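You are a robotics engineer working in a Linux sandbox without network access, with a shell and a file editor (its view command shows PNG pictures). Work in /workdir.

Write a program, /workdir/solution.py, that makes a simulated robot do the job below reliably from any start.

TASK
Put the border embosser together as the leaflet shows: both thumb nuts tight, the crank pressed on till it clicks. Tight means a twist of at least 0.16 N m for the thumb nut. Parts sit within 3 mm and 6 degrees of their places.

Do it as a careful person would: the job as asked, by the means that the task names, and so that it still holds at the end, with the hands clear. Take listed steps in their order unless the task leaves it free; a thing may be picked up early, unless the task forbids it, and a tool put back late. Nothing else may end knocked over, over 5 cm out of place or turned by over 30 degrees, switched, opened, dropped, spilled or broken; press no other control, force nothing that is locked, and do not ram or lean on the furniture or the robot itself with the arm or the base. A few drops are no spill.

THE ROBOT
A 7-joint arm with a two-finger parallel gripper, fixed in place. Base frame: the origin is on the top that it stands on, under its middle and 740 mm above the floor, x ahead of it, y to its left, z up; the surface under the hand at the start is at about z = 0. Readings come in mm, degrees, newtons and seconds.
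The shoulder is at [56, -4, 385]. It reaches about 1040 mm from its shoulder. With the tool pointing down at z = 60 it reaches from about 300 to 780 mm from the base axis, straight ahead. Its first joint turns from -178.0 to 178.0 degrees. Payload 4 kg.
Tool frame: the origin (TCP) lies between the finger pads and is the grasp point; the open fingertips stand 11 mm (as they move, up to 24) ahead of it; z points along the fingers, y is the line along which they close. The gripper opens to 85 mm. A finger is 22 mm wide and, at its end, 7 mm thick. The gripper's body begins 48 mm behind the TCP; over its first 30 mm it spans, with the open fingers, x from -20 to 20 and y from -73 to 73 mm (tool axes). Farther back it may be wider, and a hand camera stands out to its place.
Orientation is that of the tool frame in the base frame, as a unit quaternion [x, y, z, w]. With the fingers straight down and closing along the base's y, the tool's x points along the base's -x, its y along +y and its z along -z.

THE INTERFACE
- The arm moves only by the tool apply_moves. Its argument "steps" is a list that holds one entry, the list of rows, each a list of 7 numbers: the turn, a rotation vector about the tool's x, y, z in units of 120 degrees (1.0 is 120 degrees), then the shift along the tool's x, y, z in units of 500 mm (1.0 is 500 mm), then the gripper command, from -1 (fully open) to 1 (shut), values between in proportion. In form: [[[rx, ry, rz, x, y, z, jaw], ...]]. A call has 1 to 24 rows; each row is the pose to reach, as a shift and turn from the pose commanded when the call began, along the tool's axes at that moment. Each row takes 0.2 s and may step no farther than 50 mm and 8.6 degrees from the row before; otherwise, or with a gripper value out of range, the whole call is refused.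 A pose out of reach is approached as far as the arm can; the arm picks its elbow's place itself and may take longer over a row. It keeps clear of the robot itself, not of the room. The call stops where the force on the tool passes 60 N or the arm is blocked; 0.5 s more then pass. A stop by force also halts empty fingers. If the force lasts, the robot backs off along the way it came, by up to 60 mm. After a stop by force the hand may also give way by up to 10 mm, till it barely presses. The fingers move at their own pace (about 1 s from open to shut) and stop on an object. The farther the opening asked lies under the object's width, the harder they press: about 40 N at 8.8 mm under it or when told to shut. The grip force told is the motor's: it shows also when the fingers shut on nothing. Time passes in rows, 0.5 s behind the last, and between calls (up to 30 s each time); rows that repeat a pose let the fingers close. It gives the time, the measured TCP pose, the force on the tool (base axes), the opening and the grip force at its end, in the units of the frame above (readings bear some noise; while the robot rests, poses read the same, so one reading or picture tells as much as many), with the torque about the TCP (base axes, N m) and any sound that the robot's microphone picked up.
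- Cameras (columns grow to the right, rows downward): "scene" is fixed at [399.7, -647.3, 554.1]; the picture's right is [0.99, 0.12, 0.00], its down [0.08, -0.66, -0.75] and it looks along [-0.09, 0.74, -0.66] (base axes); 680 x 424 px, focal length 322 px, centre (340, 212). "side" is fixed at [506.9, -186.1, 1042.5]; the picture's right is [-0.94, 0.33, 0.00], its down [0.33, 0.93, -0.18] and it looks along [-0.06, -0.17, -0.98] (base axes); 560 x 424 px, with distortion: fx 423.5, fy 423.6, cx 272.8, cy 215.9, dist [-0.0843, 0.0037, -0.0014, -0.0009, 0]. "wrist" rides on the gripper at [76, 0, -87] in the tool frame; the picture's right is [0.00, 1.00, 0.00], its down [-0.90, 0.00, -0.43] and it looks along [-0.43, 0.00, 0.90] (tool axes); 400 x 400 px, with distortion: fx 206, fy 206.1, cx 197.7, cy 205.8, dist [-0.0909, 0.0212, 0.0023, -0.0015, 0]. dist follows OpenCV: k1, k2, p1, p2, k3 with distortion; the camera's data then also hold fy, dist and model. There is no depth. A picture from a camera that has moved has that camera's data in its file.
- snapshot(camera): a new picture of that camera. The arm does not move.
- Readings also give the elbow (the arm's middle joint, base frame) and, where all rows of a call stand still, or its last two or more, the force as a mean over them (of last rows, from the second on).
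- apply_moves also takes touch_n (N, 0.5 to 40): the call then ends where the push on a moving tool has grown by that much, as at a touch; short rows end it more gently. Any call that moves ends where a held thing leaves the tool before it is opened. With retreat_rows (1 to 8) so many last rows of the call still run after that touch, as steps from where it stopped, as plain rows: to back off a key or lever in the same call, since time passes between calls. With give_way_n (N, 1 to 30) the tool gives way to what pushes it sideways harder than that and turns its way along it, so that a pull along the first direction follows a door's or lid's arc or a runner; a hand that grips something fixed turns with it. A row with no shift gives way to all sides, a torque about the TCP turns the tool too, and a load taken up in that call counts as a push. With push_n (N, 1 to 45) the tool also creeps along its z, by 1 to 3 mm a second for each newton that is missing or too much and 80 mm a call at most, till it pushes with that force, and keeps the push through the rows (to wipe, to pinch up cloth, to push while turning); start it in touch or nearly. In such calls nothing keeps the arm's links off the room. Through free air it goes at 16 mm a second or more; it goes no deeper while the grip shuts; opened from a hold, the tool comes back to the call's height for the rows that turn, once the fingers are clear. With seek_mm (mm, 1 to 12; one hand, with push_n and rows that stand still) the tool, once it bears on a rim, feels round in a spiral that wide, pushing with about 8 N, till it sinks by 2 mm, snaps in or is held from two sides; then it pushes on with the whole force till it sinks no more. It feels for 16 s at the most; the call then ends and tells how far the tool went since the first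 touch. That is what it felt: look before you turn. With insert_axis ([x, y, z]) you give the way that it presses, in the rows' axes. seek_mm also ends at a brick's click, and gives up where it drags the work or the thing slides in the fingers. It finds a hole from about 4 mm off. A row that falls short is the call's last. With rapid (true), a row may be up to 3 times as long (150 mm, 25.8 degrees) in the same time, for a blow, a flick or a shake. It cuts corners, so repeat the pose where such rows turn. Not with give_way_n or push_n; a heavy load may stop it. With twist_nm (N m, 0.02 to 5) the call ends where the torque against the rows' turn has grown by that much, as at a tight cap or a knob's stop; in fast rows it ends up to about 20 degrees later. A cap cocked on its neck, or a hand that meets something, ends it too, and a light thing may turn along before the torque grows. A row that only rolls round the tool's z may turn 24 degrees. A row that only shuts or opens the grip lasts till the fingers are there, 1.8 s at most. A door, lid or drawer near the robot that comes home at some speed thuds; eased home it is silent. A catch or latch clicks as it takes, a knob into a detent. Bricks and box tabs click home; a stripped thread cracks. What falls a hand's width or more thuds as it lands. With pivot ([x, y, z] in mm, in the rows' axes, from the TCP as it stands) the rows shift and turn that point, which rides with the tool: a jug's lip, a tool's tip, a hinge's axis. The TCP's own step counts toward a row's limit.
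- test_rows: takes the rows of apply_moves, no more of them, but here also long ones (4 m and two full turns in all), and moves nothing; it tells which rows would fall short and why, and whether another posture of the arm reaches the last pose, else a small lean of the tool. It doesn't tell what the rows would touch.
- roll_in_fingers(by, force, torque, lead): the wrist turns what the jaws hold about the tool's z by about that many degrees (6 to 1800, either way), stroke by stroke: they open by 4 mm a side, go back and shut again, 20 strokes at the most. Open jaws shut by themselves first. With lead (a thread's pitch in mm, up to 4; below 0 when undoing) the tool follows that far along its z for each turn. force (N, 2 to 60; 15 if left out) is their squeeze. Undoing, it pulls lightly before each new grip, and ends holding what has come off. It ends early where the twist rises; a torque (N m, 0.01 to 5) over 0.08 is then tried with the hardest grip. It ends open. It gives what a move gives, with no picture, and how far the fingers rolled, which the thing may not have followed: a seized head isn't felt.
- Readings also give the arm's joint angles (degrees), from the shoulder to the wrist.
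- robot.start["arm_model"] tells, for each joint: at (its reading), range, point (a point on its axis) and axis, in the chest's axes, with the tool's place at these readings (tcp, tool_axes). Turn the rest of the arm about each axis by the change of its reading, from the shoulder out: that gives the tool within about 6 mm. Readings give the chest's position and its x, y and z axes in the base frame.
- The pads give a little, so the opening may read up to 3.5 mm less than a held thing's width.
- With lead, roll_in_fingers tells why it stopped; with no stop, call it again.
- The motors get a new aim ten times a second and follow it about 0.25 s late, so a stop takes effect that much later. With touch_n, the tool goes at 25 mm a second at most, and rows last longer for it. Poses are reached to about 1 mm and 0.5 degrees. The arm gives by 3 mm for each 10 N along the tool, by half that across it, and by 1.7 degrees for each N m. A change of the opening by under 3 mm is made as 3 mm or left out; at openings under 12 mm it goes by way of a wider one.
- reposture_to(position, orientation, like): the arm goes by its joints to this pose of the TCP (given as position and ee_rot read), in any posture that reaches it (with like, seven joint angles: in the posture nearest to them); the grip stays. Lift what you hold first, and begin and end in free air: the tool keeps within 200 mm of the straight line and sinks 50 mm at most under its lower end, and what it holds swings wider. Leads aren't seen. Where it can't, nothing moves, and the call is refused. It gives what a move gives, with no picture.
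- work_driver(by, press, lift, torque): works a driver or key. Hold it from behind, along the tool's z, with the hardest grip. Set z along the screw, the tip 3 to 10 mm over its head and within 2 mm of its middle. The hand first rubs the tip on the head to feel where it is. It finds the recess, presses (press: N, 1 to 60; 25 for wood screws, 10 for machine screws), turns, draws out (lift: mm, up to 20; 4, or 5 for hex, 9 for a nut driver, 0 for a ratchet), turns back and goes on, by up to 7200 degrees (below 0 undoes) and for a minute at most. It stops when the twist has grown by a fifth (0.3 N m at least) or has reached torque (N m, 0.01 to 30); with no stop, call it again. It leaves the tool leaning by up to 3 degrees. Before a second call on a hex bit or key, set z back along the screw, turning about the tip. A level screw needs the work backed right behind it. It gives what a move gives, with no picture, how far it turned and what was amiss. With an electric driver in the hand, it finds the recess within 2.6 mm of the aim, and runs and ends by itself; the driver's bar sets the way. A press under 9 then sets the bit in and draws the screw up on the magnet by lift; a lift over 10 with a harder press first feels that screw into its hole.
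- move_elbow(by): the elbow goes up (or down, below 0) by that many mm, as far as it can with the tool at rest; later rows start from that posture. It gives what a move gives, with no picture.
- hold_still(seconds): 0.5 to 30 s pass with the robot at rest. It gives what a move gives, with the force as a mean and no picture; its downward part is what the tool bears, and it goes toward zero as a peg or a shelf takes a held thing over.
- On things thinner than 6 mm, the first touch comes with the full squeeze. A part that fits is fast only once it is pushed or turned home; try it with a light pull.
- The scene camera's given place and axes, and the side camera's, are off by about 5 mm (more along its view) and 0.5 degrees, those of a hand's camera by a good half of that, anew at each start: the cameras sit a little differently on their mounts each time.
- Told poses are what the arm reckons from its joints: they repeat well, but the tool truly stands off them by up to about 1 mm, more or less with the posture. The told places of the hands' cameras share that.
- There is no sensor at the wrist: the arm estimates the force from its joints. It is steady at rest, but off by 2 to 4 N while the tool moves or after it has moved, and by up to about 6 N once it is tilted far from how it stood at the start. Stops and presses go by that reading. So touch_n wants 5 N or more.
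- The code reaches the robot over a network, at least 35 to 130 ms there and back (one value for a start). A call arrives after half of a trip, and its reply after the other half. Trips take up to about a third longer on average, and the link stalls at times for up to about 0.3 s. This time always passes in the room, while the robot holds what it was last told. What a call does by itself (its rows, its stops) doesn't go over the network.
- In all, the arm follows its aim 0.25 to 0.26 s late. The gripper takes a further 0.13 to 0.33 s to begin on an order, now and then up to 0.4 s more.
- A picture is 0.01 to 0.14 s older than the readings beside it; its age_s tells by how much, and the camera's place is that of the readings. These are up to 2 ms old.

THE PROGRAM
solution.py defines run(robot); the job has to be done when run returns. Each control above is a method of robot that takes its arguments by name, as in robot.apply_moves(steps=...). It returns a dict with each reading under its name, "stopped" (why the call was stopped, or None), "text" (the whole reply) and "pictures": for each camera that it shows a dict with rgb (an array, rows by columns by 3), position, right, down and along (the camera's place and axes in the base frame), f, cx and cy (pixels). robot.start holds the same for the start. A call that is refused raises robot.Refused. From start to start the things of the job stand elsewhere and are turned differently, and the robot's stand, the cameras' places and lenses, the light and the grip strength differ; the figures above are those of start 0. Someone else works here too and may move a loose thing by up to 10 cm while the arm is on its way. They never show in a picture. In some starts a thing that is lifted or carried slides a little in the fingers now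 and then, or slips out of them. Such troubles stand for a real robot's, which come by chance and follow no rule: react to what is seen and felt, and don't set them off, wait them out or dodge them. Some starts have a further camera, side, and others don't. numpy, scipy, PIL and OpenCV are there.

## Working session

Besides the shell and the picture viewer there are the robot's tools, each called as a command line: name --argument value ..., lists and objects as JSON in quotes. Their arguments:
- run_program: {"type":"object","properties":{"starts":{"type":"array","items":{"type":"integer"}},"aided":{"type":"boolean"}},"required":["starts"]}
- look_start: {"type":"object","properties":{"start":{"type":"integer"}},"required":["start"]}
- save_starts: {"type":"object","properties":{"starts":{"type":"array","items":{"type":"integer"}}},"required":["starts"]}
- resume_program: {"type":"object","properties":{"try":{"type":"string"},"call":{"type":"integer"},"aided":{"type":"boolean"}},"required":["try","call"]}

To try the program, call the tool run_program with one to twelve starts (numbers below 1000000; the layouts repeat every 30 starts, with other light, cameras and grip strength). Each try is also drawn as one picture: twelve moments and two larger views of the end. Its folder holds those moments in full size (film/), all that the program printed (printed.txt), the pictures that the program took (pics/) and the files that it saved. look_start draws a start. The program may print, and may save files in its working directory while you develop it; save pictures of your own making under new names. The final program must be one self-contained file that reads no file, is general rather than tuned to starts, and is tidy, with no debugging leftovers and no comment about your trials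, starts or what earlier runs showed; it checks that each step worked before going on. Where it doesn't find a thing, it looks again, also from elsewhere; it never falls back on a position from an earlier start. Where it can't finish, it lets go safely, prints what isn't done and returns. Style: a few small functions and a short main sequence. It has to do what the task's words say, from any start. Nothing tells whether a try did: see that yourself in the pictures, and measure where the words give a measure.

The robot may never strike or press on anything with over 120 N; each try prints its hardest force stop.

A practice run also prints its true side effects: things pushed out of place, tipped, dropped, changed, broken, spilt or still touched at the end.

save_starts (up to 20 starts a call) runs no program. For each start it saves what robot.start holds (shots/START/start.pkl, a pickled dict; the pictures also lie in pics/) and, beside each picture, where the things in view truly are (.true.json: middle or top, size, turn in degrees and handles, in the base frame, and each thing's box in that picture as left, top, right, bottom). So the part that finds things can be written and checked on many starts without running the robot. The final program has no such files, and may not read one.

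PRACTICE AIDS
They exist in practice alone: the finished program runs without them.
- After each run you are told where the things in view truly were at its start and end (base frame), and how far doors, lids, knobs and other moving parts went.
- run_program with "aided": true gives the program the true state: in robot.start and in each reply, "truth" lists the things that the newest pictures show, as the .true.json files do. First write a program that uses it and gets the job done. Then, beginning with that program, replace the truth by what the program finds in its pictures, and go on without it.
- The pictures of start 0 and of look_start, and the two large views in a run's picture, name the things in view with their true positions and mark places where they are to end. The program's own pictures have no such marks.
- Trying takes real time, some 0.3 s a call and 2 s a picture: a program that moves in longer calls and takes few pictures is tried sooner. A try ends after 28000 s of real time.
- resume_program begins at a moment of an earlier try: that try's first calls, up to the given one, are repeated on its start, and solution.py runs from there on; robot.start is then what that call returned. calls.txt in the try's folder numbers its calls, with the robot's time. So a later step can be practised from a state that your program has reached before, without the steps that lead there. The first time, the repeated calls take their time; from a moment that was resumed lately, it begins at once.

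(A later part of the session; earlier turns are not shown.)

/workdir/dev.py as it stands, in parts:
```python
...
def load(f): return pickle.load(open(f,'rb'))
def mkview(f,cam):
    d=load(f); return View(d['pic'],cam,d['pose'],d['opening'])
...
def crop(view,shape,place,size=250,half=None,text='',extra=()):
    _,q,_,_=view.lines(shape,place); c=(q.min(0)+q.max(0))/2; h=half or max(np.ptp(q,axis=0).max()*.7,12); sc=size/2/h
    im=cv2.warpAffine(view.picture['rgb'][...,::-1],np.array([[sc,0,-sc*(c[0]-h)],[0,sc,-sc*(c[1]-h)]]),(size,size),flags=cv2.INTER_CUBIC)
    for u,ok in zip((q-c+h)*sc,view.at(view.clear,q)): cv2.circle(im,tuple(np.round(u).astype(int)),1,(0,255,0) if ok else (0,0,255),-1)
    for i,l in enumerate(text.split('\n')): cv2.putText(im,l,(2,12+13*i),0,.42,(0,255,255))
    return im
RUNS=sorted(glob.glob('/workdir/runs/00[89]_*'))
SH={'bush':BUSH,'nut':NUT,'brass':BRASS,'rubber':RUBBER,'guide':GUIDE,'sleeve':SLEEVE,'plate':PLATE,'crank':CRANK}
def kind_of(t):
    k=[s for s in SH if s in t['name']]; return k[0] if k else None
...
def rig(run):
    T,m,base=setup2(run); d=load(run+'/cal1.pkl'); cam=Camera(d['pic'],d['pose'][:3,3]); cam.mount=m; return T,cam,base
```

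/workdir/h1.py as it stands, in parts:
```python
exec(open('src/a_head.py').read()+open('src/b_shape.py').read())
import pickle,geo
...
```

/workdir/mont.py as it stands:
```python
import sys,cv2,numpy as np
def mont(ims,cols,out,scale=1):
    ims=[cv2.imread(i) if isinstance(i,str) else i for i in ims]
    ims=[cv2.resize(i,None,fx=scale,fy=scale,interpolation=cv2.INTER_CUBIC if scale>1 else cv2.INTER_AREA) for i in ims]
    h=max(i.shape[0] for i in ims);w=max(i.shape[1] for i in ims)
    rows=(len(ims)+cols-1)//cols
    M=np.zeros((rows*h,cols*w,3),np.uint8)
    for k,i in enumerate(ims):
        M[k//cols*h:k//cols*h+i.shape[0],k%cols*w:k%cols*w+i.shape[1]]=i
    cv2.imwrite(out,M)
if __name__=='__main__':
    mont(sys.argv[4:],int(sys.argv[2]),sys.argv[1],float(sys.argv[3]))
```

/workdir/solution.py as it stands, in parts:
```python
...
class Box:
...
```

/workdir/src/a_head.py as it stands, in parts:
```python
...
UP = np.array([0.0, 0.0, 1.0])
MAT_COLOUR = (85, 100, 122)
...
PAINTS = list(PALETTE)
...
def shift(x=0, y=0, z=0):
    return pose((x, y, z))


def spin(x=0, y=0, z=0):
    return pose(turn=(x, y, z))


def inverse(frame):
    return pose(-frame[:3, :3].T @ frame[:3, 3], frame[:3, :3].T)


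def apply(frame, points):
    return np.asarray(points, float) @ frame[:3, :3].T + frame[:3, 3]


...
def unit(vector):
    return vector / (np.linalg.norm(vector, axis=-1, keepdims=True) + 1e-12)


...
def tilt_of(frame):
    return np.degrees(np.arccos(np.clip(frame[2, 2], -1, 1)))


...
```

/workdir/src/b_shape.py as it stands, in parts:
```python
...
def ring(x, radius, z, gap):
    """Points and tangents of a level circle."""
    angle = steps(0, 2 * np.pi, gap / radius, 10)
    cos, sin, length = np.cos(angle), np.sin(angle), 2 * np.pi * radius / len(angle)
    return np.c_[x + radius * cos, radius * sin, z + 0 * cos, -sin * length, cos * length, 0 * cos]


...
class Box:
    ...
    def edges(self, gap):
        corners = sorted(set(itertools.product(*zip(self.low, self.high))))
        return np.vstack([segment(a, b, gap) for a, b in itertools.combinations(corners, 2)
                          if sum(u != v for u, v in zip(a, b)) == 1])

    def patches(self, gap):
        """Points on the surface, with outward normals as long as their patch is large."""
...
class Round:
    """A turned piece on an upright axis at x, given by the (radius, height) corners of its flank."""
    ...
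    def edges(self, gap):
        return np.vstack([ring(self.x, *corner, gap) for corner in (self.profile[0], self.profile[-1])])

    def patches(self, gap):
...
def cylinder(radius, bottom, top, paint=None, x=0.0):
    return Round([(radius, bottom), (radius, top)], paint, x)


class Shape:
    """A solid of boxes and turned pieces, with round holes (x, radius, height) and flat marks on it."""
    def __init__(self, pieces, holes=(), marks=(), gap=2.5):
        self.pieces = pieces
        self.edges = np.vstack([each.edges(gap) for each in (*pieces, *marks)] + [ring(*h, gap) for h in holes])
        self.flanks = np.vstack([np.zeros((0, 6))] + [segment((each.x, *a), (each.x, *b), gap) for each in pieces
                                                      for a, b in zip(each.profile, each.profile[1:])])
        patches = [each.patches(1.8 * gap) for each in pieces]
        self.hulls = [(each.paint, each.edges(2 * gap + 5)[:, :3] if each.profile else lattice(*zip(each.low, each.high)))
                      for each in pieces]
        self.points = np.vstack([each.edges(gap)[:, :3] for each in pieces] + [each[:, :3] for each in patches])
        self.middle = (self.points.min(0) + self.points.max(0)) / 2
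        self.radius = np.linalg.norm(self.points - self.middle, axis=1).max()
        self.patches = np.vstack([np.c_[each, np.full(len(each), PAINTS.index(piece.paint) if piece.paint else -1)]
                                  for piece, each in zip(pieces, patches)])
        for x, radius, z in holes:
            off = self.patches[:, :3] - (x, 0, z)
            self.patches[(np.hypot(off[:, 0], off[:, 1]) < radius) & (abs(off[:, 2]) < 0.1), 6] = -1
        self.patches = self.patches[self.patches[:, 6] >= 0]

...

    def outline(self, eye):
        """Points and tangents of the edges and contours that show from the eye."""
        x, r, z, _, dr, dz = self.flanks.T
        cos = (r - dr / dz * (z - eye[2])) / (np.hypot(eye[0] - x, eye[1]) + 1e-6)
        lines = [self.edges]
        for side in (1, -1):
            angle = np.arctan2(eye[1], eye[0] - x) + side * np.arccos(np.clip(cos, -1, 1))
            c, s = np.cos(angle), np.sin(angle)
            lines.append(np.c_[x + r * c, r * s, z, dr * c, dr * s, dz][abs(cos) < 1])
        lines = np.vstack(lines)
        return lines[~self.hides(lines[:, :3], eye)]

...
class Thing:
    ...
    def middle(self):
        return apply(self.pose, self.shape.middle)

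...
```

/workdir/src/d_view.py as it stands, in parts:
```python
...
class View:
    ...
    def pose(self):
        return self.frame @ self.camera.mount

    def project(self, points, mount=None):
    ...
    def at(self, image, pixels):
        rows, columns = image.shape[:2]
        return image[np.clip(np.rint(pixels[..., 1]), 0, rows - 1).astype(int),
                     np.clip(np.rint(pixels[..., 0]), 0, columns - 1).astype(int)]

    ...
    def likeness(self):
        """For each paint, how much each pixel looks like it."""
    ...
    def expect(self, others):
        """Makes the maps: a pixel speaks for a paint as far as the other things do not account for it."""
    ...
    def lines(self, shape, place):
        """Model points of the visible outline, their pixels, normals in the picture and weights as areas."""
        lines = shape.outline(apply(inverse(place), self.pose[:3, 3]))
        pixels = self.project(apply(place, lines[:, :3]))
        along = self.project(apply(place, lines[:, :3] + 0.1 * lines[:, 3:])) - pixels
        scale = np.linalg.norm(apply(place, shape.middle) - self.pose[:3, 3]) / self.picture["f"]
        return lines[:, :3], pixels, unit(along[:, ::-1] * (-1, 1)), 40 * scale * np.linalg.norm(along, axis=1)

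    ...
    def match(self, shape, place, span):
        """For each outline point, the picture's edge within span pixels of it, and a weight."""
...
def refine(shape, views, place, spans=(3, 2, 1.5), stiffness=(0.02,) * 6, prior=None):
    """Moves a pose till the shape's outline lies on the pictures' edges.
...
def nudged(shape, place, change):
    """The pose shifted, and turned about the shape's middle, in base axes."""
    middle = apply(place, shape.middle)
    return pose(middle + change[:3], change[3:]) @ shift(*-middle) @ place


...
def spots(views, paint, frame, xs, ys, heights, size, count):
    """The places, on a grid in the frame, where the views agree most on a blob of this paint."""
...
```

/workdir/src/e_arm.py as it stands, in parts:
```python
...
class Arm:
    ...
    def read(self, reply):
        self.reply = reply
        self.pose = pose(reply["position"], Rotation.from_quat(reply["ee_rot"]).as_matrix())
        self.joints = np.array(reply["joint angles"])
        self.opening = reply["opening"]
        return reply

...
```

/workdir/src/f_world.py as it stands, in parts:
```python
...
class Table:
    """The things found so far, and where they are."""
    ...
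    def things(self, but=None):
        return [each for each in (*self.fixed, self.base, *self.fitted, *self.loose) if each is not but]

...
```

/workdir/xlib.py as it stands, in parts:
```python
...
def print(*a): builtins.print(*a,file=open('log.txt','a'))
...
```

View /workdir/v/a.png

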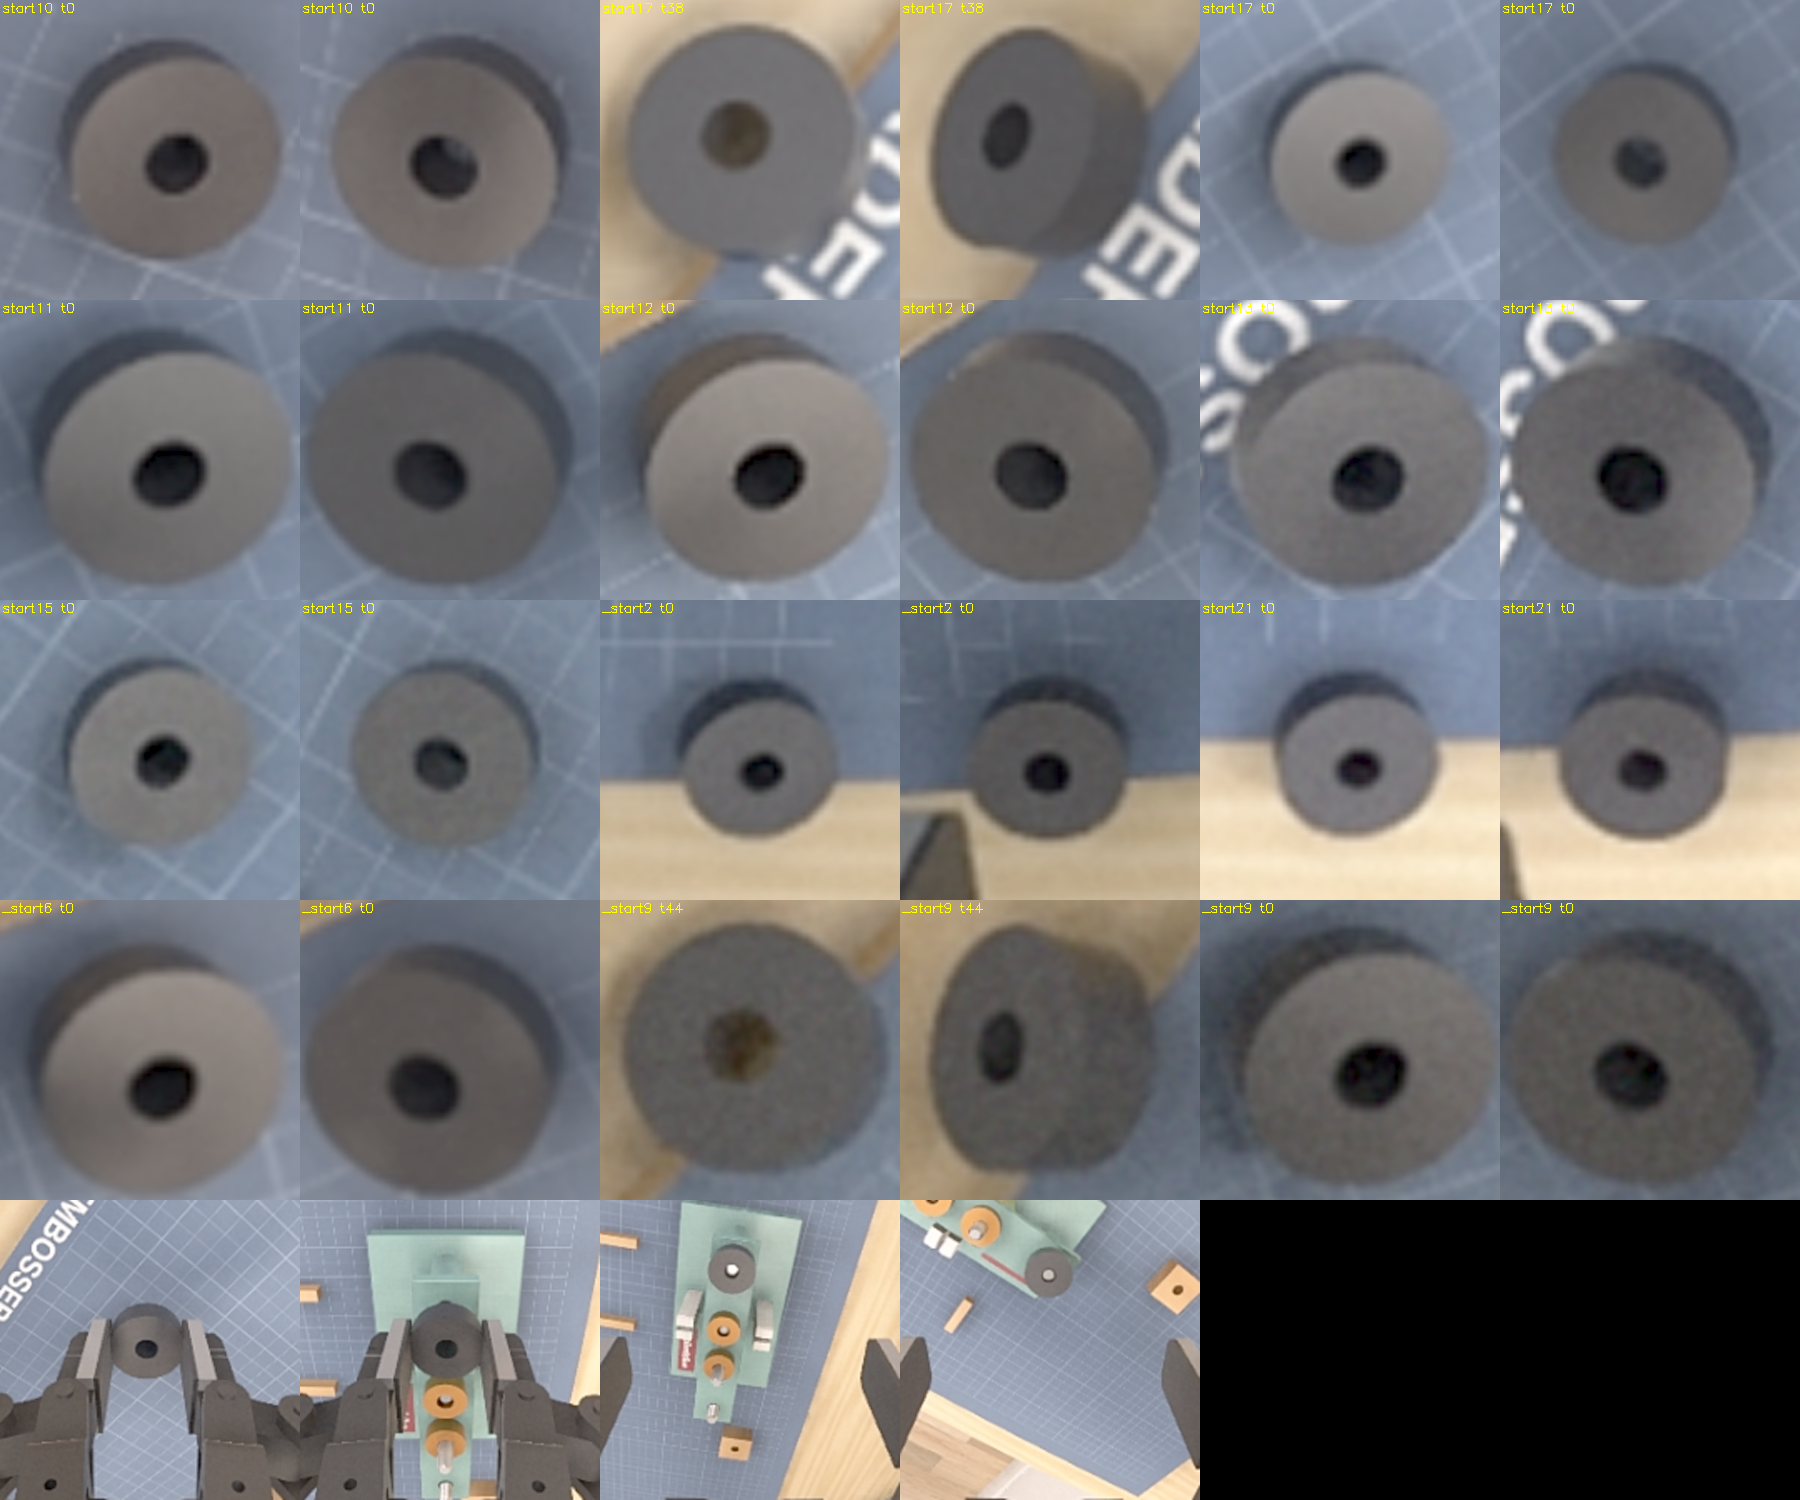

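```bash
cd /workdir && cat > src/c_parts.py <<'EOF'
# ---------------------------------------------------------------- the kit

class Kind(Shape):
    """A sort of loose part: its shape, the paint it is told by and the ways it may lie and be held.

    A hold is (x, lowest z, highest z, width, turn): the line that the pads bear on, and the way they
    close, in degrees from y. The part looks the same every period degrees about z; 0 means round.
    """

    def __init__(self, name, paint, pieces, holds, holes=(), lies=((90, 0),), period=0, reversible=False, gap=2.0):
        super().__init__(pieces, holes, gap=gap)
        self.name, self.paint, self.holds, self.period = name, paint, holds, period
        self.flips = [np.eye(4)] + [shift(z=2 * self.middle[2]) @ spin(x=180)] * reversible
        self.mark = self.patches[self.patches[:, 6] == PAINTS.index(paint), :3].mean(0)
        self.rests = [self.resting(spin(z=yaw) @ spin(y=tilt) @ spin(z=roll)) for tilt, roll in ((0, 0), *lies)
                      for yaw in range(0, 360 if tilt % 180 else period or 1, 15 if self.radius > 20 else 30)]

    def resting(self, turn):
        """Turned so, with its paint over the origin and its lowest point at z = 0."""
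        return shift(*-apply(turn, self.mark)[:2], -apply(turn, self.points)[:, 2].min()) @ turn


def roller(name, paint, length, tilts):
    pieces = [cylinder(3.7, 0, 16.5, "steel"), cylinder(14.8, 16.5, 51.5, paint), cylinder(3.7, 51.5, length, "steel")]
    return Kind(name, paint, pieces, [(0, 18, 50, 30, 0)], lies=[(tilt, 0) for tilt in tilts],
                reversible=length == 68, gap=2.5)


BUSH = Kind("bush", "bronze", [cylinder(7.2, 0, 8, "bronze"), cylinder(11, 8, 16.7, "bronze")], [(0, 8, 16.5, 22, 0)],
            [(0, 4, 0), (0, 4, 16.7)], [(tilt, 0) for tilt in (30, 60, 90, 120, 150, 180)])
NUT = Kind("thumb nut", "dark", [cylinder(8, 0, 3.5, "dark"), cylinder(14, 3.5, 14, "dark")], [(0, 4, 14, 28, 0)],
           [(0, 4, 0), (0, 4, 14)], [(tilt, 0) for tilt in (20, 42, 90, 140, 180)])
BRASS = roller("brass roller", "brass", 86, (55, 72, 90, 108))
RUBBER = roller("rubber roller", "dark", 68, (55, 72, 90))
GUIDE = Kind("strip guide", "pale",
             [Box(0, 0, 20, 12, 0, 13, "pale")] + [Box(x, 0, 8.6, 12, 13, 52, "pale") for x in (5.7, -5.7)],
             [(0, 4, 50, 20, 90), (0, 4, 50, 12, 0)], lies=[(90, 0), (90, 90), (180, 0)], period=180, gap=2.5)
SLEEVE = Kind("spacer sleeve", "steel", [cylinder(9, 0, 46.5, "steel")], [(0, 2, 44.5, 18, 0)],
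              [(0, 4.1, 0), (0, 4.1, 46.5)], reversible=True)
PLATE = Kind("bridge plate", "teal", [Box(0, 0, 152, 30, 0, 8, "teal")], [(0, 0, 8, 30, 0)],
             [(x, r, z) for x, r in ((15.3, 7.4), (-15.3, 7.4), (62, 4.5), (-62, 4.5)) for z in (0, 8)],
             lies=[(0, 7), (90, 90)], period=180, reversible=True, gap=3)
CRANK = Kind("hand crank", "red", [cylinder(10, 0, 17, "steel"), Box(28.5, 0, 39, 12, 11, 17, "steel"),
                                   Round([(5, 17), (7, 22), (7, 40), (4.5, 46)], "red", x=41)],
             [(0, 0, 17, 20, 0), (41, 22, 41, 14, 90), (41, 22, 41, 14, 0)], [(0, 4.2, 0)],
             [(15, 0), (90, 90), (90, 270), (76, 90), (76, 270)], period=360, gap=2.5)
BASE = Shape([Box(0, 0, 164, 92, 0, 16, "teal"), Box(50, -32, 48, 16, 15.7, 16.05, "red"),
              cylinder(4, 16, 84, "steel", 62), cylinder(4, 16, 84, "steel", -62)], [(15.3, 7.6, 16), (-15.3, 7.6, 16)],
             [Box(0, y, 21.4, 13.4, 16, 16) for y in (29, -29)], gap=4)
BOARD = Shape([Box(0, -50, 700, 300, -8, 0, "mat")], gap=15)
LAID_OUT = Shape([*BOARD.pieces, Box(0, 0, 164, 92, 0, 16, "teal"), Box(0, -102, 152, 30, 10, 18, "teal")], gap=10)
STAND = Shape([Box(0, 0, 32, 32, 0, 17, "block")], [(0, 4.5, 17)])
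CRANK_REST = Shape([Box(22, 0, 8, 18, 0, 11, "block")])
PLATE_REST = Shape([Box(x, 0, 8, 36, 0, 10, "block") for x in (40, -40)])
LEAFLET = Shape([Box(0, 148.5, 420, 297, -2, 0, "pale")], gap=10)
ROBOT = Shape([Box(15, 46, 210, 348, 0, 100, "dark"), cylinder(125, 0, 75, "pale"), cylinder(55, 100, 450, "pale", 60),
               Box(-60, 185, 70, 70, 100, 900, "mat")], gap=20)
MAT_TOP = 8.0


EOF
cat > d10.py <<'EOF'
from dev import *
O=[]
for run in RUNS[int(sys.argv[1])::2]:
    T,cam,base=rig(run)
    V=[mkview(f,cam) for f in sorted(glob.glob(run+'/cal*.pkl'))]
    mat=np.median(np.vstack([v.at(v.image,q)[v.at(v.clear,q)>0] for v in V for q in [v.project(apply(base,BOARD.patches[:,:3]))]]),axis=0); cam.gains=MAT_COLOUR/mat
    W=Table(base)
    for f in sorted(glob.glob(run+'/near*.tru')):
        t=load(f); k=kind_of(t); kind=SH[k]; t0=time.time()
        V=[mkview(f[:-4]+f'_{j}.pkl',cam) for j in (0,1)]
        for v in V: v.expect(W.things())
        c=np.array(t['centre'],float)
        pts=spots(V,kind.paint,shift(*c[:2]),np.arange(-30,31,2),np.arange(-30,31,2),(18,50),2,1)
        if not pts: print(run[-8:],k,'no spot'); continue
        s,sh,P=W.fit(kind,V,pts[0]); e=apply(P,kind.middle)-c
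        bad=np.linalg.norm(e)>2.2 or abs(tilt_of(P)-t['tilt'])>4
        print(run[-8:],k,f"{sh:.2f} t{tilt_of(P):.0f}/{t['tilt']}",e.round(1),'%.1fs'%(time.time()-t0),'BAD' if bad else '')
        if bad or k=='crank': O+=[crop(v,kind,P,text=f"{run[-7:]} {k} {sh:.2f} t{tilt_of(P):.0f}/{t['tilt']}") for v in V]
mont(O,8,f'v/a{sys.argv[1]}.png')
EOF
export OMP_NUM_THREADS=1; python3 d10.py 0 > l0 2>&1 & python3 d10.py 1 > l1 2>&1; wait; cat l0 l1
```

```text
_start10 bush 0.59 t2/0 [ 0.7 -0.4  0.2] 0.6s 
_start10 bush 0.47 t179/180 [0.3 0.2 1.3] 0.6s 
_start10 brass 0.50 t0/0 [0.4 0.  0.2] 0.7s 
_start10 rubber 0.54 t1/0 [ 0.6 -0.8  0.6] 0.6s 
_start10 guide 0.47 t1/0 [ 0.3 -1.5 -0.7] 0.6s 
_start10 sleeve 0.43 t1/0 [ 0.3 -0.7  0.2] 0.5s 
_start10 nut 0.54 t1/0 [ 1.2 -1.   1.2] 0.5s 
_start10 crank 0.46 t75/75 [1.2 0.1 0.4] 0.8s 
_start11 bush 0.57 t1/0 [0.2 0.2 0.9] 0.6s 
_start11 brass 0.18 t109/90 [-7.8 -1.6 -0.7] 0.7s BAD
_start11 rubber 0.56 t1/0 [0.3 0.2 0. ] 0.7s 
_start11 guide 0.40 t90/90 [-0.1  0.5  0.2] 0.6s 
_start11 sleeve 0.41 t0/0 [0.2 0.  0.4] 0.5s 
_start11 guide 0.57 t0/0 [0.1 0.3 0.5] 0.6s 
_start11 nut 0.54 t1/0 [-0.  -0.   0.6] 0.6s 
_start11 crank 0.51 t102/90 [-0.5 -0.1 -0.5] 0.7s BAD
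_start13 bush 0.58 t2/0 [-0.6 -0.5  0.8] 0.6s 
_start13 bush 0.44 t90/90 [-0.3 -1.2  0.4] 0.6s 
_start13 brass 0.52 t1/0 [-0.4  0.3  0.7] 0.7s 
_start13 rubber 0.55 t1/0 [-0.1  0.   1. ] 0.6s 
_start13 guide 0.59 t0/0 [-0.4  0.1  0.8] 0.6s 
_start13 sleeve 0.45 t0/0 [-0.4 -0.4  0.2] 0.5s 
_start13 nut 0.55 t1/0 [-0.6 -0.4  0.2] 0.6s 
_start13 crank 0.44 t88/91 [ 0.2 -0.3 -0.1] 0.8s 
9_start2 bush 0.56 t1/0 [ 0.5 -0.4  0.9] 0.6s 
9_start2 brass 0.54 t1/0 [ 0.2 -0.5  0. ] 0.7s 
9_start2 rubber 0.52 t1/0 [ 0.2 -0.3  0.3] 0.7s 
9_start2 guide 0.51 t1/0 [ 0.7 -0.7  0.4] 0.6s 
9_start2 sleeve 0.46 t0/0 [ 0.7 -0.6  0.3] 0.6s 
9_start2 nut 0.47 t1/0 [0.4 0.  1. ] 0.6s 
9_start2 crank 0.43 t85/91 [ 0.4 -0.8  0.1] 0.8s BAD
9_start6 bush 0.47 t58/59 [-1.   0.5  1. ] 0.6s 
9_start6 bush 0.55 t3/0 [-1.4  0.5  2.3] 0.6s BAD
9_start6 brass 0.51 t1/0 [-0.7  0.3 -0.2] 0.7s 
9_start6 rubber 0.52 t1/1 [-1.8  0.3  1.1] 0.6s 
9_start6 guide 0.50 t1/0 [-0.1 -0.4  0.3] 0.6s 
9_start6 sleeve 0.44 t1/0 [-0.2  0.5  0.6] 0.5s 
9_start6 nut 0.57 t1/0 [-1.5  0.3  1.3] 0.6s 
9_start6 crank 0.33 t77/90 [-1.5  1.2  3.8] 0.7s BAD
_start17 bush 0.14 t34/0 [-40.9 -24.1   0.7] 0.6s BAD
_start17 bush 0.49 t58/59 [ 0.3 -0.7  0.3] 0.6s 
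_start17 brass 0.51 t1/0 [ 0.2 -0.2  0.5] 0.7s 
_start17 rubber 0.55 t1/0 [ 0.4 -0.5  0.1] 0.7s 
_start17 guide 0.57 t1/0 [ 0.7 -0.4  1. ] 0.6s 
_start17 sleeve 0.43 t0/0 [ 0.6 -0.4  0.8] 0.5s 
_start17 nut 0.53 t39/38 [0.1 0.3 0.3] 0.5s 
_start17 nut 0.55 t1/0 [0.  0.1 0.5] 0.6s 
_start17 crank 0.45 t94/90 [-0.1 -1.4 -0.8] 0.8s BAD
_start12 bush 0.56 t2/0 [-0.3  0.3  1.2] 0.5s 
_start12 brass 0.27 t73/73 [-0.9 -0.6 -1.1] 0.6s 
_start12 rubber 0.55 t1/0 [-0.2  0.   0.6] 0.6s 
_start12 guide 0.52 t1/0 [-0.   0.2  0.8] 0.6s 
_start12 sleeve 0.46 t0/0 [0.1 0.  0.5] 0.5s 
_start12 nut 0.57 t1/0 [-0.1  0.1  0.7] 0.6s 
_start12 crank 0.47 t85/90 [-1.2  0.3  0. ] 0.7s BAD
_start15 bush 0.60 t2/0 [-0.1 -0.2  0.8] 0.6s 
_start15 brass 0.52 t1/0 [0.1 0.  0. ] 0.7s 
_start15 rubber 0.53 t79/80 [ 0.6 -0.7 -0. ] 0.7s 
_start15 guide 0.47 t1/0 [-0.  -1.  -0.5] 0.6s 
_start15 sleeve 0.45 t0/0 [ 0.  -0.2  0. ] 0.6s 
_start15 nut 0.52 t2/0 [0.2 0.2 0.8] 0.6s 
_start15 crank 0.50 t89/90 [-0.2  0.3  0.2] 0.8s 
_start21 bush 0.54 t3/0 [-0.4  0.2  1.4] 0.6s 
_start21 brass 0.52 t1/0 [0.1 0.6 0.3] 0.7s 
_start21 rubber 0.51 t85/83 [-0.2  0.3  0.1] 0.7s 
_start21 guide 0.52 t0/0 [0.2 0.3 0.1] 0.6s 
_start21 sleeve 0.44 t0/0 [0.  0.6 0.6] 0.5s 
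_start21 nut 0.53 t1/0 [-0.1  0.9  0.8] 0.6s 
_start21 crank 0.41 t92/90 [-0.6  1.3 -1.7] 0.8s 
9_start9 bush 0.54 t2/0 [-0.7 -0.2  1.7] 0.6s 
9_start9 brass 0.48 t1/0 [-1.1 -0.4  0.2] 0.8s 
9_start9 rubber 0.54 t1/0 [-0.6 -0.6 -0.1] 0.7s 
9_start9 guide 0.52 t0/0 [-1.1 -0.2  0.1] 0.7s 
9_start9 sleeve 0.46 t1/0 [-0.7 -0.5  1.1] 0.6s 
9_start9 nut 0.50 t44/44 [-0.4 -0.4  0.9] 0.6s 
9_start9 nut 0.52 t1/0 [ 0.1 -0.2  0.7] 0.6s 
9_start9 crank 0.41 t90/90 [-1.  -0.5  0.6] 0.7s 
```

```bash
cd /workdir && python3 -c "
import cv2,numpy as np
a,b=cv2.imread('v/a0.png'),cv2.imread('v/a1.png'); cv2.imwrite('v/a.png',np.vstack([a,b]))"
```

```text
(no output)
```

View /workdir/v/a.png

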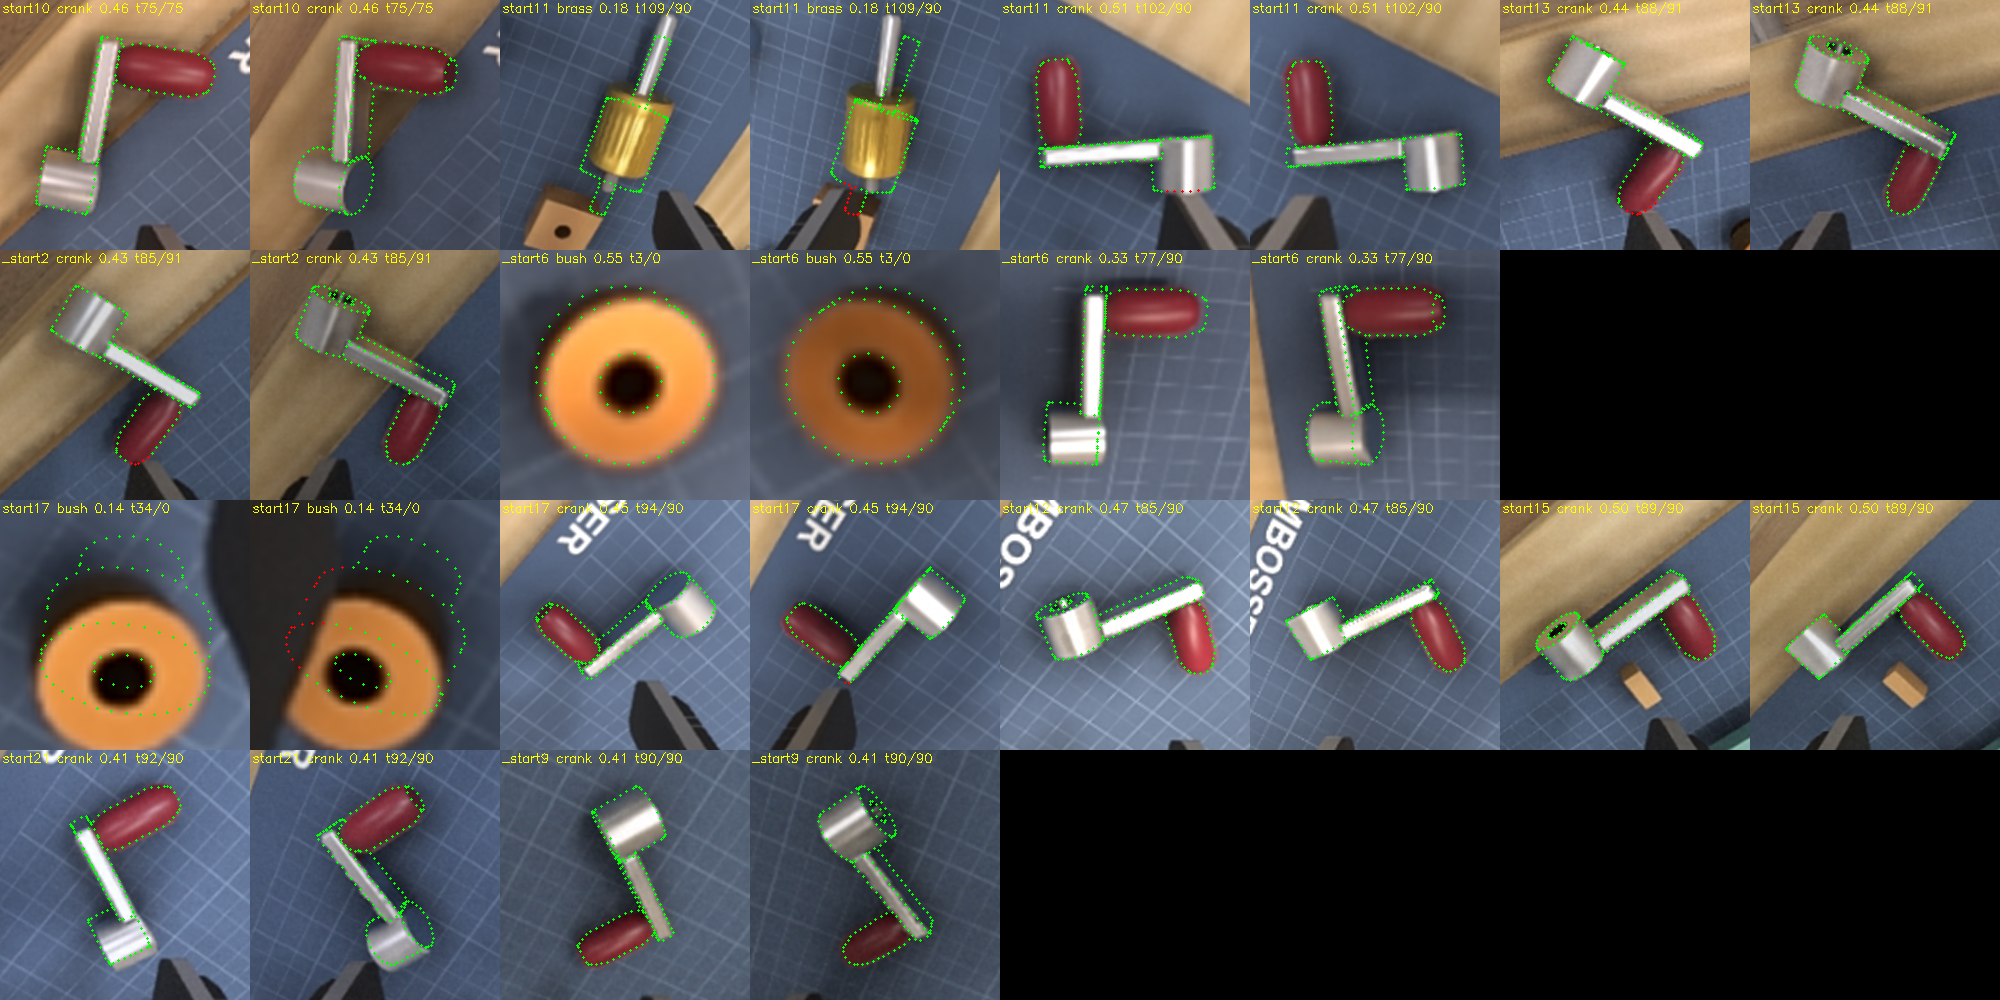

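```bash
cd /workdir && cat > d11.py <<'EOF'
from dev import *
O=[]
for run in RUNS:
    T,cam,base=rig(run)
    for f in sorted(glob.glob(run+'/near*.tru')):
        t=load(f); k=kind_of(t)
        if (k=='brass' and t['tilt']) or (k=='crank' and run[-2:] in('15','12','t9')):
            V=[mkview(f,cam) for f in sorted(glob.glob(run+'/cal*.pkl'))]
            mat=np.median(np.vstack([v.at(v.image,q)[v.at(v.clear,q)>0] for v in V for q in [v.project(apply(base,BOARD.patches[:,:3]))]]),axis=0); cam.gains=MAT_COLOUR/mat
            for j in (0,1):
                v=mkview(f[:-4]+f'_{j}.pkl',cam); c=v.project(np.array(t['centre'],float)); h=max(t['size'])*.65; sc=240/h
                M=np.array([[sc,0,-sc*(c[0]-h)],[0,sc,-sc*(c[1]-h)]])
                im=cv2.warpAffine(v.picture['rgb'][...,::-1],M,(480,480),flags=cv2.INTER_CUBIC); O.append(im)
                if k=='brass':
                    O.append(cv2.warpAffine((np.dstack([v.likeness[p] for p in('wood','brass','bronze')]).astype(np.float32)*255).astype(np.uint8),M,(480,480)))
                    u=np.round(c).astype(int); print((v.image*cam.gains)[u[1]+3,u[0]-16:u[0]+17:3].round().astype(int).tolist())
mont(O,4,'v/a.png')
EOF
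python3 d11.py
```

```text
[[106, 86, 40], [125, 100, 44], [158, 129, 62], [155, 124, 52], [191, 156, 73], [182, 146, 61], [235, 204, 105], [223, 186, 87], [178, 138, 54], [173, 134, 54], [172, 132, 53]]
[[160, 129, 60], [167, 134, 59], [169, 134, 59], [163, 129, 55], [152, 118, 49], [145, 110, 45], [144, 108, 42], [169, 131, 55], [168, 130, 52], [165, 126, 52], [140, 106, 46]]
[[120, 101, 72], [138, 107, 53], [141, 111, 44], [146, 117, 50], [172, 163, 113], [176, 181, 169], [180, 191, 203], [180, 190, 192], [174, 166, 107], [148, 116, 48], [157, 126, 78]]
[[123, 106, 77], [136, 109, 57], [149, 120, 53], [170, 161, 107], [177, 180, 140], [180, 190, 154], [180, 184, 113], [148, 124, 54], [144, 112, 44], [146, 109, 41], [137, 106, 60]]
```

View /workdir/v/a.png

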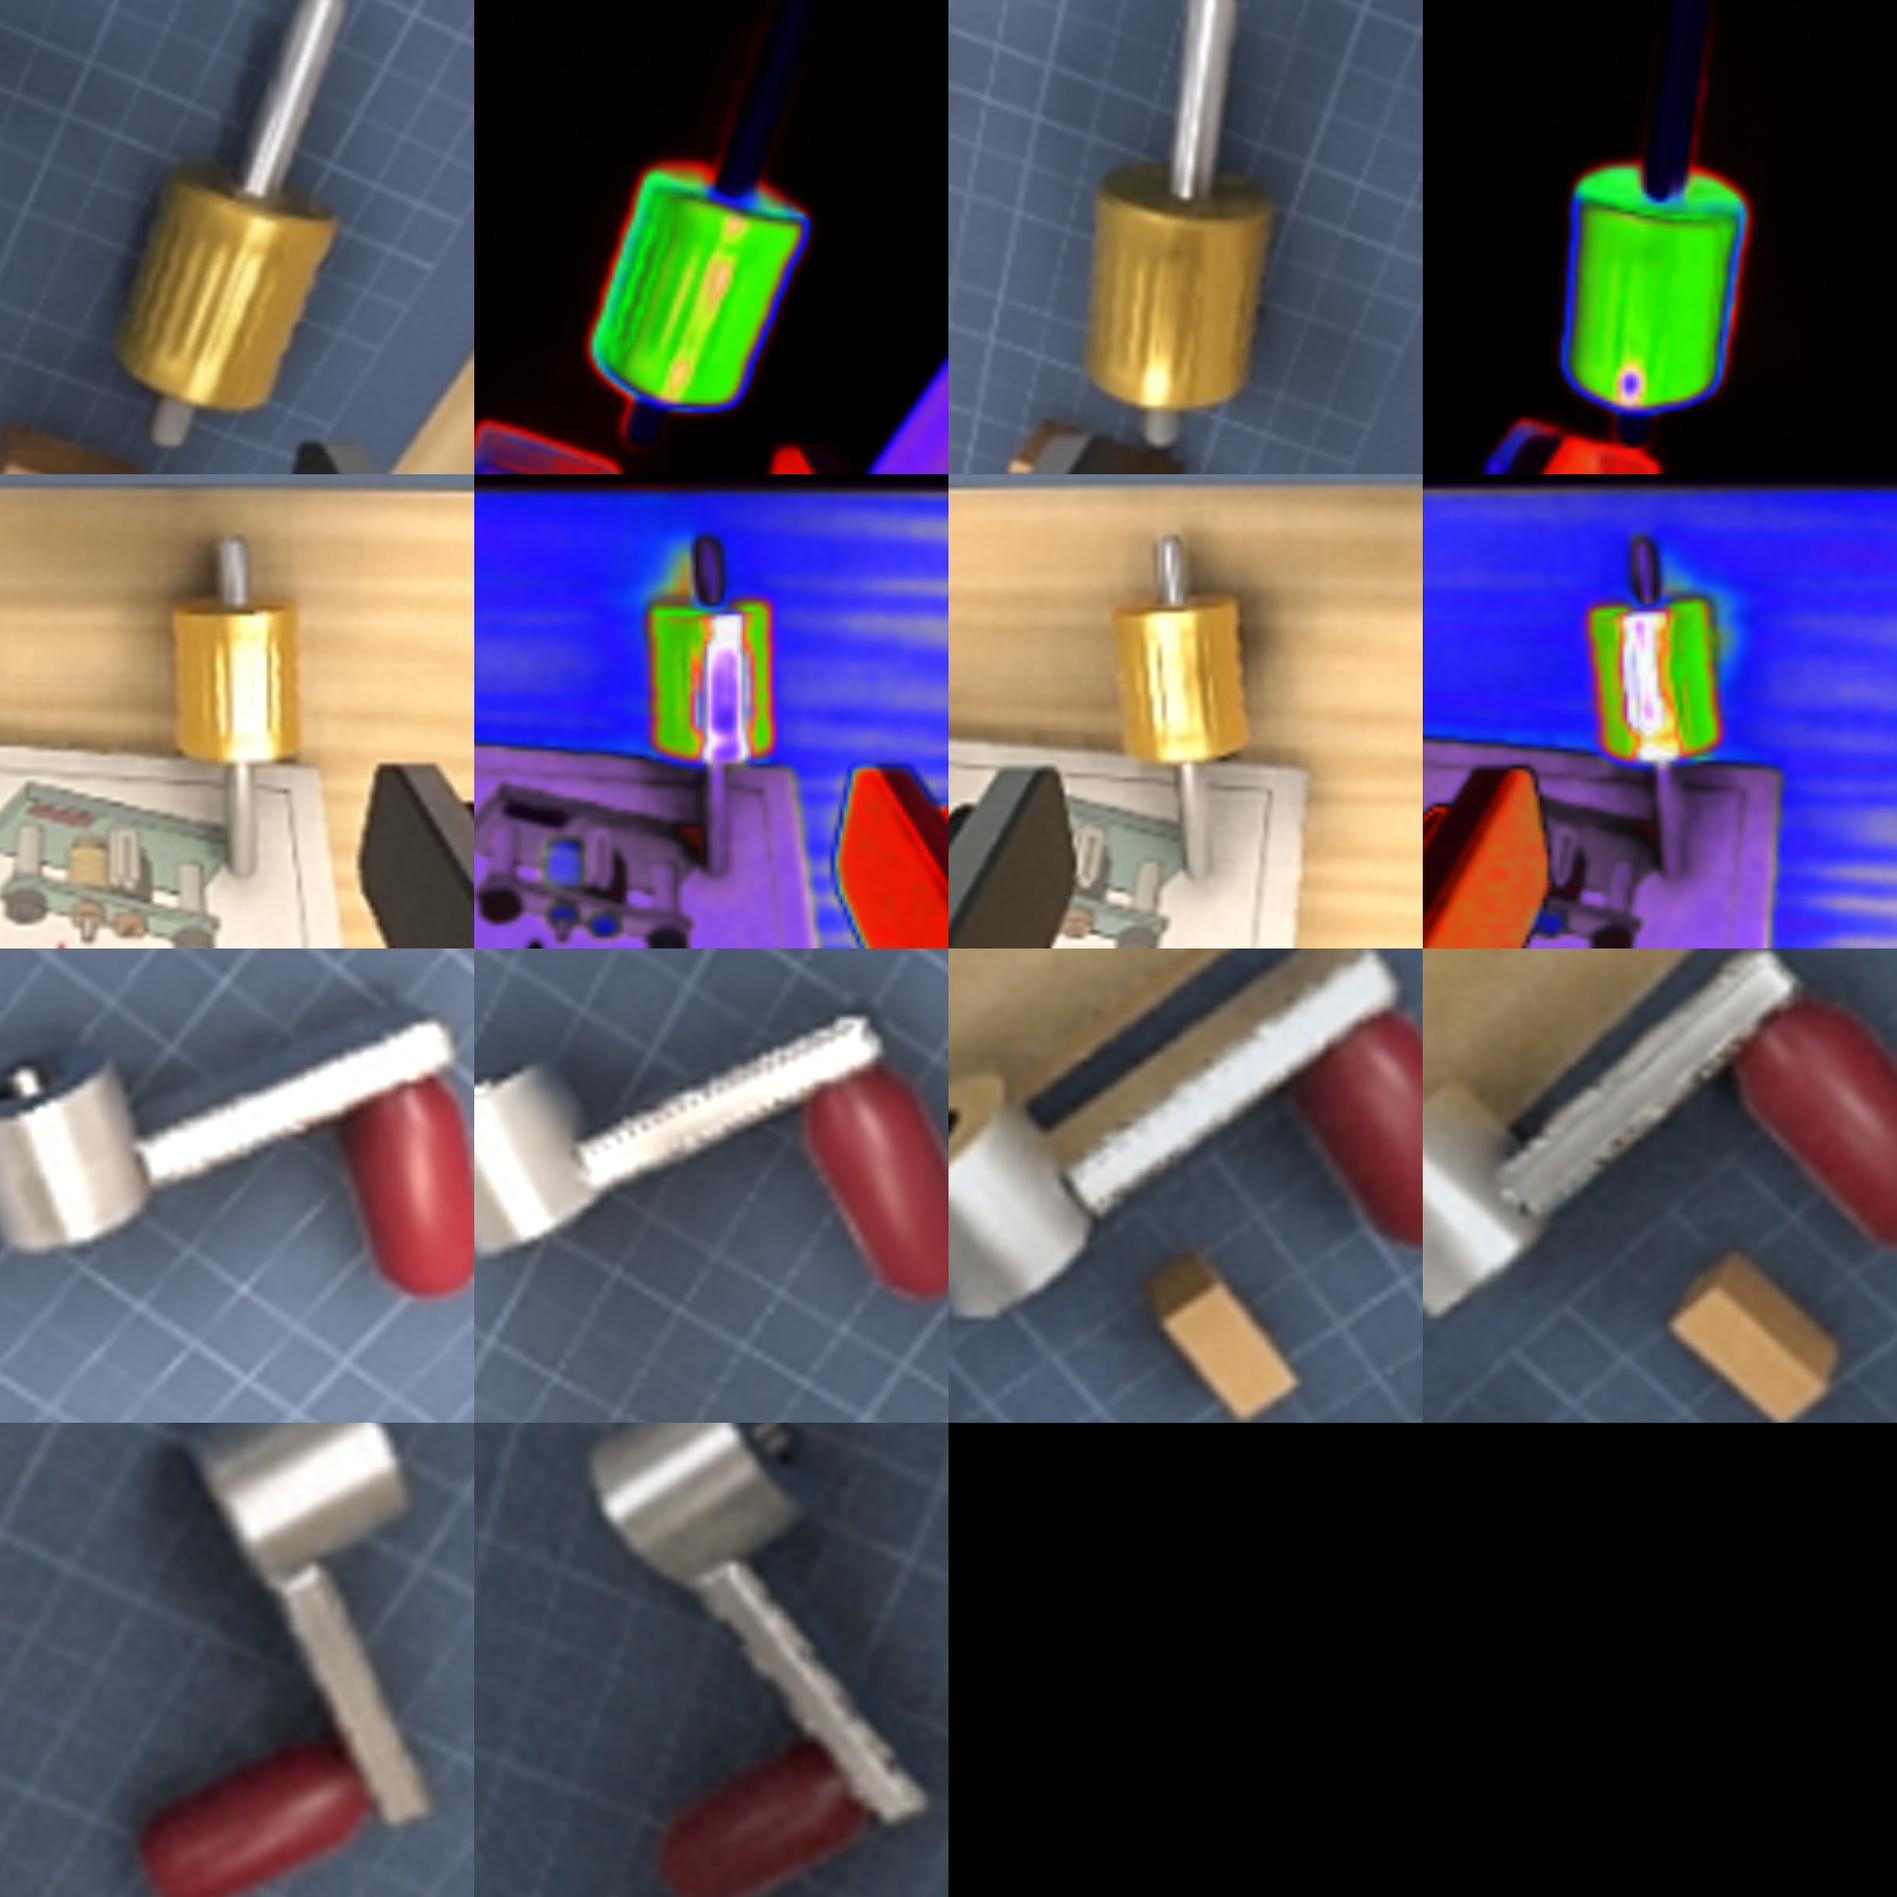

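```bash
cd /workdir && python3 - <<'EOF'
import re
p='src/b_shape.py'; s=open(p).read()
s=s.replace('''        self.edges = np.vstack([each.edges(gap) for each in (*pieces, *marks)] + [ring(*h, gap) for h in holes])
''','''        edges = [each.edges(gap) for each in (*pieces, *marks)] + [ring(*hole, gap) for hole in holes]
        self.edges = np.vstack(edges)
        self.mirrored = np.vstack([(each[:, :3] - each[:, :3].mean(0)) * (k < len(pieces) and pieces[k].paint == "steel")
                                   for k, each in enumerate(edges)])
''')
s=s.replace('''    def outline(self, eye):
        """Points and tangents of the edges and contours that show from the eye."""''','''    def outline(self, eye, up):
        """Points and tangents of the edges and contours that show; steel's lower edges mirror the floor."""''')
s=s.replace("lines = [self.edges]","lines = [self.edges[self.mirrored @ up > -1]]")
open(p,'w').write(s)
p='src/d_view.py'; s=open(p).read()
s=s.replace("shape.outline(apply(inverse(place), self.pose[:3, 3]))","shape.outline(apply(inverse(place), self.pose[:3, 3]), place[2, :3])")
open(p,'w').write(s)
EOF
cat > d12.py <<'EOF'
from dev import *
def mk(p): return Shape([cylinder(p[0],0,p[1],'steel'),Box((8+p[2])/2,0,p[2]-8,p[3],p[4],p[5],'steel'),Round([(p[7],p[5]),(p[8],p[9]),(p[8],p[10]),(p[11],p[12]-1.8),(p[13],p[12])],'red',x=p[6])],[(0,4,0)],gap=1.5)
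p=np.array([10,17,48,12,11,17,41,5,7,23,39,5,46,2.5],float); L=[]
for run in RUNS:
    T,cam,base=rig(run)
    V=[mkview(f,cam) for f in sorted(glob.glob(run+'/cal*.pkl'))]
    mat=np.median(np.vstack([v.at(v.image,q)[v.at(v.clear,q)>0] for v in V for q in [v.project(apply(base,BOARD.patches[:,:3]))]]),axis=0); cam.gains=MAT_COLOUR/mat
    W=Table(base)
    for f in sorted(glob.glob(run+'/near*.tru')):
        t=load(f)
        if kind_of(t)=='crank':
            V=[mkview(f[:-4]+f'_{j}.pkl',cam) for j in (0,1)]
            for v in V: v.expect(W.things())
            c=np.array(t['centre'],float); pts=spots(V,'red',shift(*c[:2]),np.arange(-40,41,2),np.arange(-40,41,2),(15,),2,1)
            P=W.fit(CRANK,V,pts[0])[2]; ax=np.cross(UP,P[:3,2]); P=nudged(CRANK,P,np.r_[0,0,0,unit(ax)*(t['tilt']-tilt_of(P))]); L.append((t,V,P))
def fitall(p):
    sh=mk(p); out=[]
    for t,V,P in L:
        x=P[:3,0]; st=np.r_[.02,.02,.1,.02,.02,.02]
        Q=refine(sh,V,P,stiffness=st); ax=np.cross(UP,Q[:3,2]); out.append((Q,nudged(sh,Q,np.r_[0,0,0,unit(ax)*(t['tilt']-tilt_of(Q))])))
    return out
for it in range(4):
    F=fitall(p); print(p,[round(tilt_of(Q)-t['tilt']) for (Q,_),(t,_,_) in zip(F,L)],[round(np.degrees(np.arcsin(Q[2,0]))) for Q,_ in F],[round(Q[2,3],1) for Q,_ in F])
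    def cost(p):
        sh=mk(p); c=0
        for (t,V,_),(_,P) in zip(L,F):
            for v in V:
                pts,px,nm,ln=v.lines(sh,P); _,fd,_,w=v.match(sh,P,1.5); c+=(w*np.exp(-((fd-px)**2).sum(1)/0.6)*ln).sum()/ln.sum()
        return c/len(L)/2
    for i in range(len(p)):
        ds=np.arange(-1,1.01,.25); cs=[cost(p+d*np.eye(len(p))[i]) for d in ds]; p[i]+=ds[np.argmax(cs)]
    print(cost(p))
sh=mk(p); mont([crop(v,sh,Q,size=330) for (Q,_),(t,V,_) in zip(fitall(p),L) for v in V],6,'v/a.png')
EOF
OMP_NUM_THREADS=1 python3 d12.py
```

```text
[10.  17.  48.  12.  11.  17.  41.   5.   7.  23.  39.   5.  46.   2.5] [-1, 4, -1, -5, -4, -2, -6, -5, -2, -3] [-14, -4, -2, -4, 8, -4, 7, 1, 7, -6] [np.float64(14.8), np.float64(19.1), np.float64(17.3), np.float64(16.7), np.float64(9.2), np.float64(17.6), np.float64(8.8), np.float64(13.7), np.float64(13.2), np.float64(18.8)]
0.5699702003698612
[ 9.5  17.   47.5  11.25 10.5  16.75 41.    5.25  7.   22.75 40.    6.   46.5   2.75] [0, 1, 4, -3, -3, -1, -2, 0, 0, -1] [-13, -3, -2, -5, 7, -5, 5, 0, 5, -6] [np.float64(14.9), np.float64(18.3), np.float64(19.3), np.float64(18.1), np.float64(10.4), np.float64(18.7), np.float64(11.0), np.float64(16.0), np.float64(14.1), np.float64(19.5)]
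0.6183492871254319
[ 9.5  17.25 47.25 10.25 10.5  16.5  41.    5.25  7.   22.   40.    6.   46.5   3.25] [3, 3, 3, -2, -2, -1, -1, 1, 1, -1] [-12, -3, -3, -4, 8, -4, 6, -1, 5, -5] [np.float64(15.7), np.float64(19.0), np.float64(19.4), np.float64(18.1), np.float64(10.7), np.float64(18.7), np.float64(11.0), np.float64(17.3), np.float64(14.4), np.float64(19.5)]
0.6497269820245566
[ 9.5  17.25 47.5   9.75 10.5  16.5  41.    4.75  7.   22.   41.    6.   46.5   3.  ] [3, 3, 4, -2, -2, 0, -1, 2, 1, -1] [-12, -2, -2, -4, 8, -4, 7, -1, 6, -5] [np.float64(15.9), np.float64(19.1), np.float64(19.3), np.float64(18.2), np.float64(10.6), np.float64(18.7), np.float64(10.9), np.float64(18.0), np.float64(14.5), np.float64(19.6)]
0.6527269847474088
```

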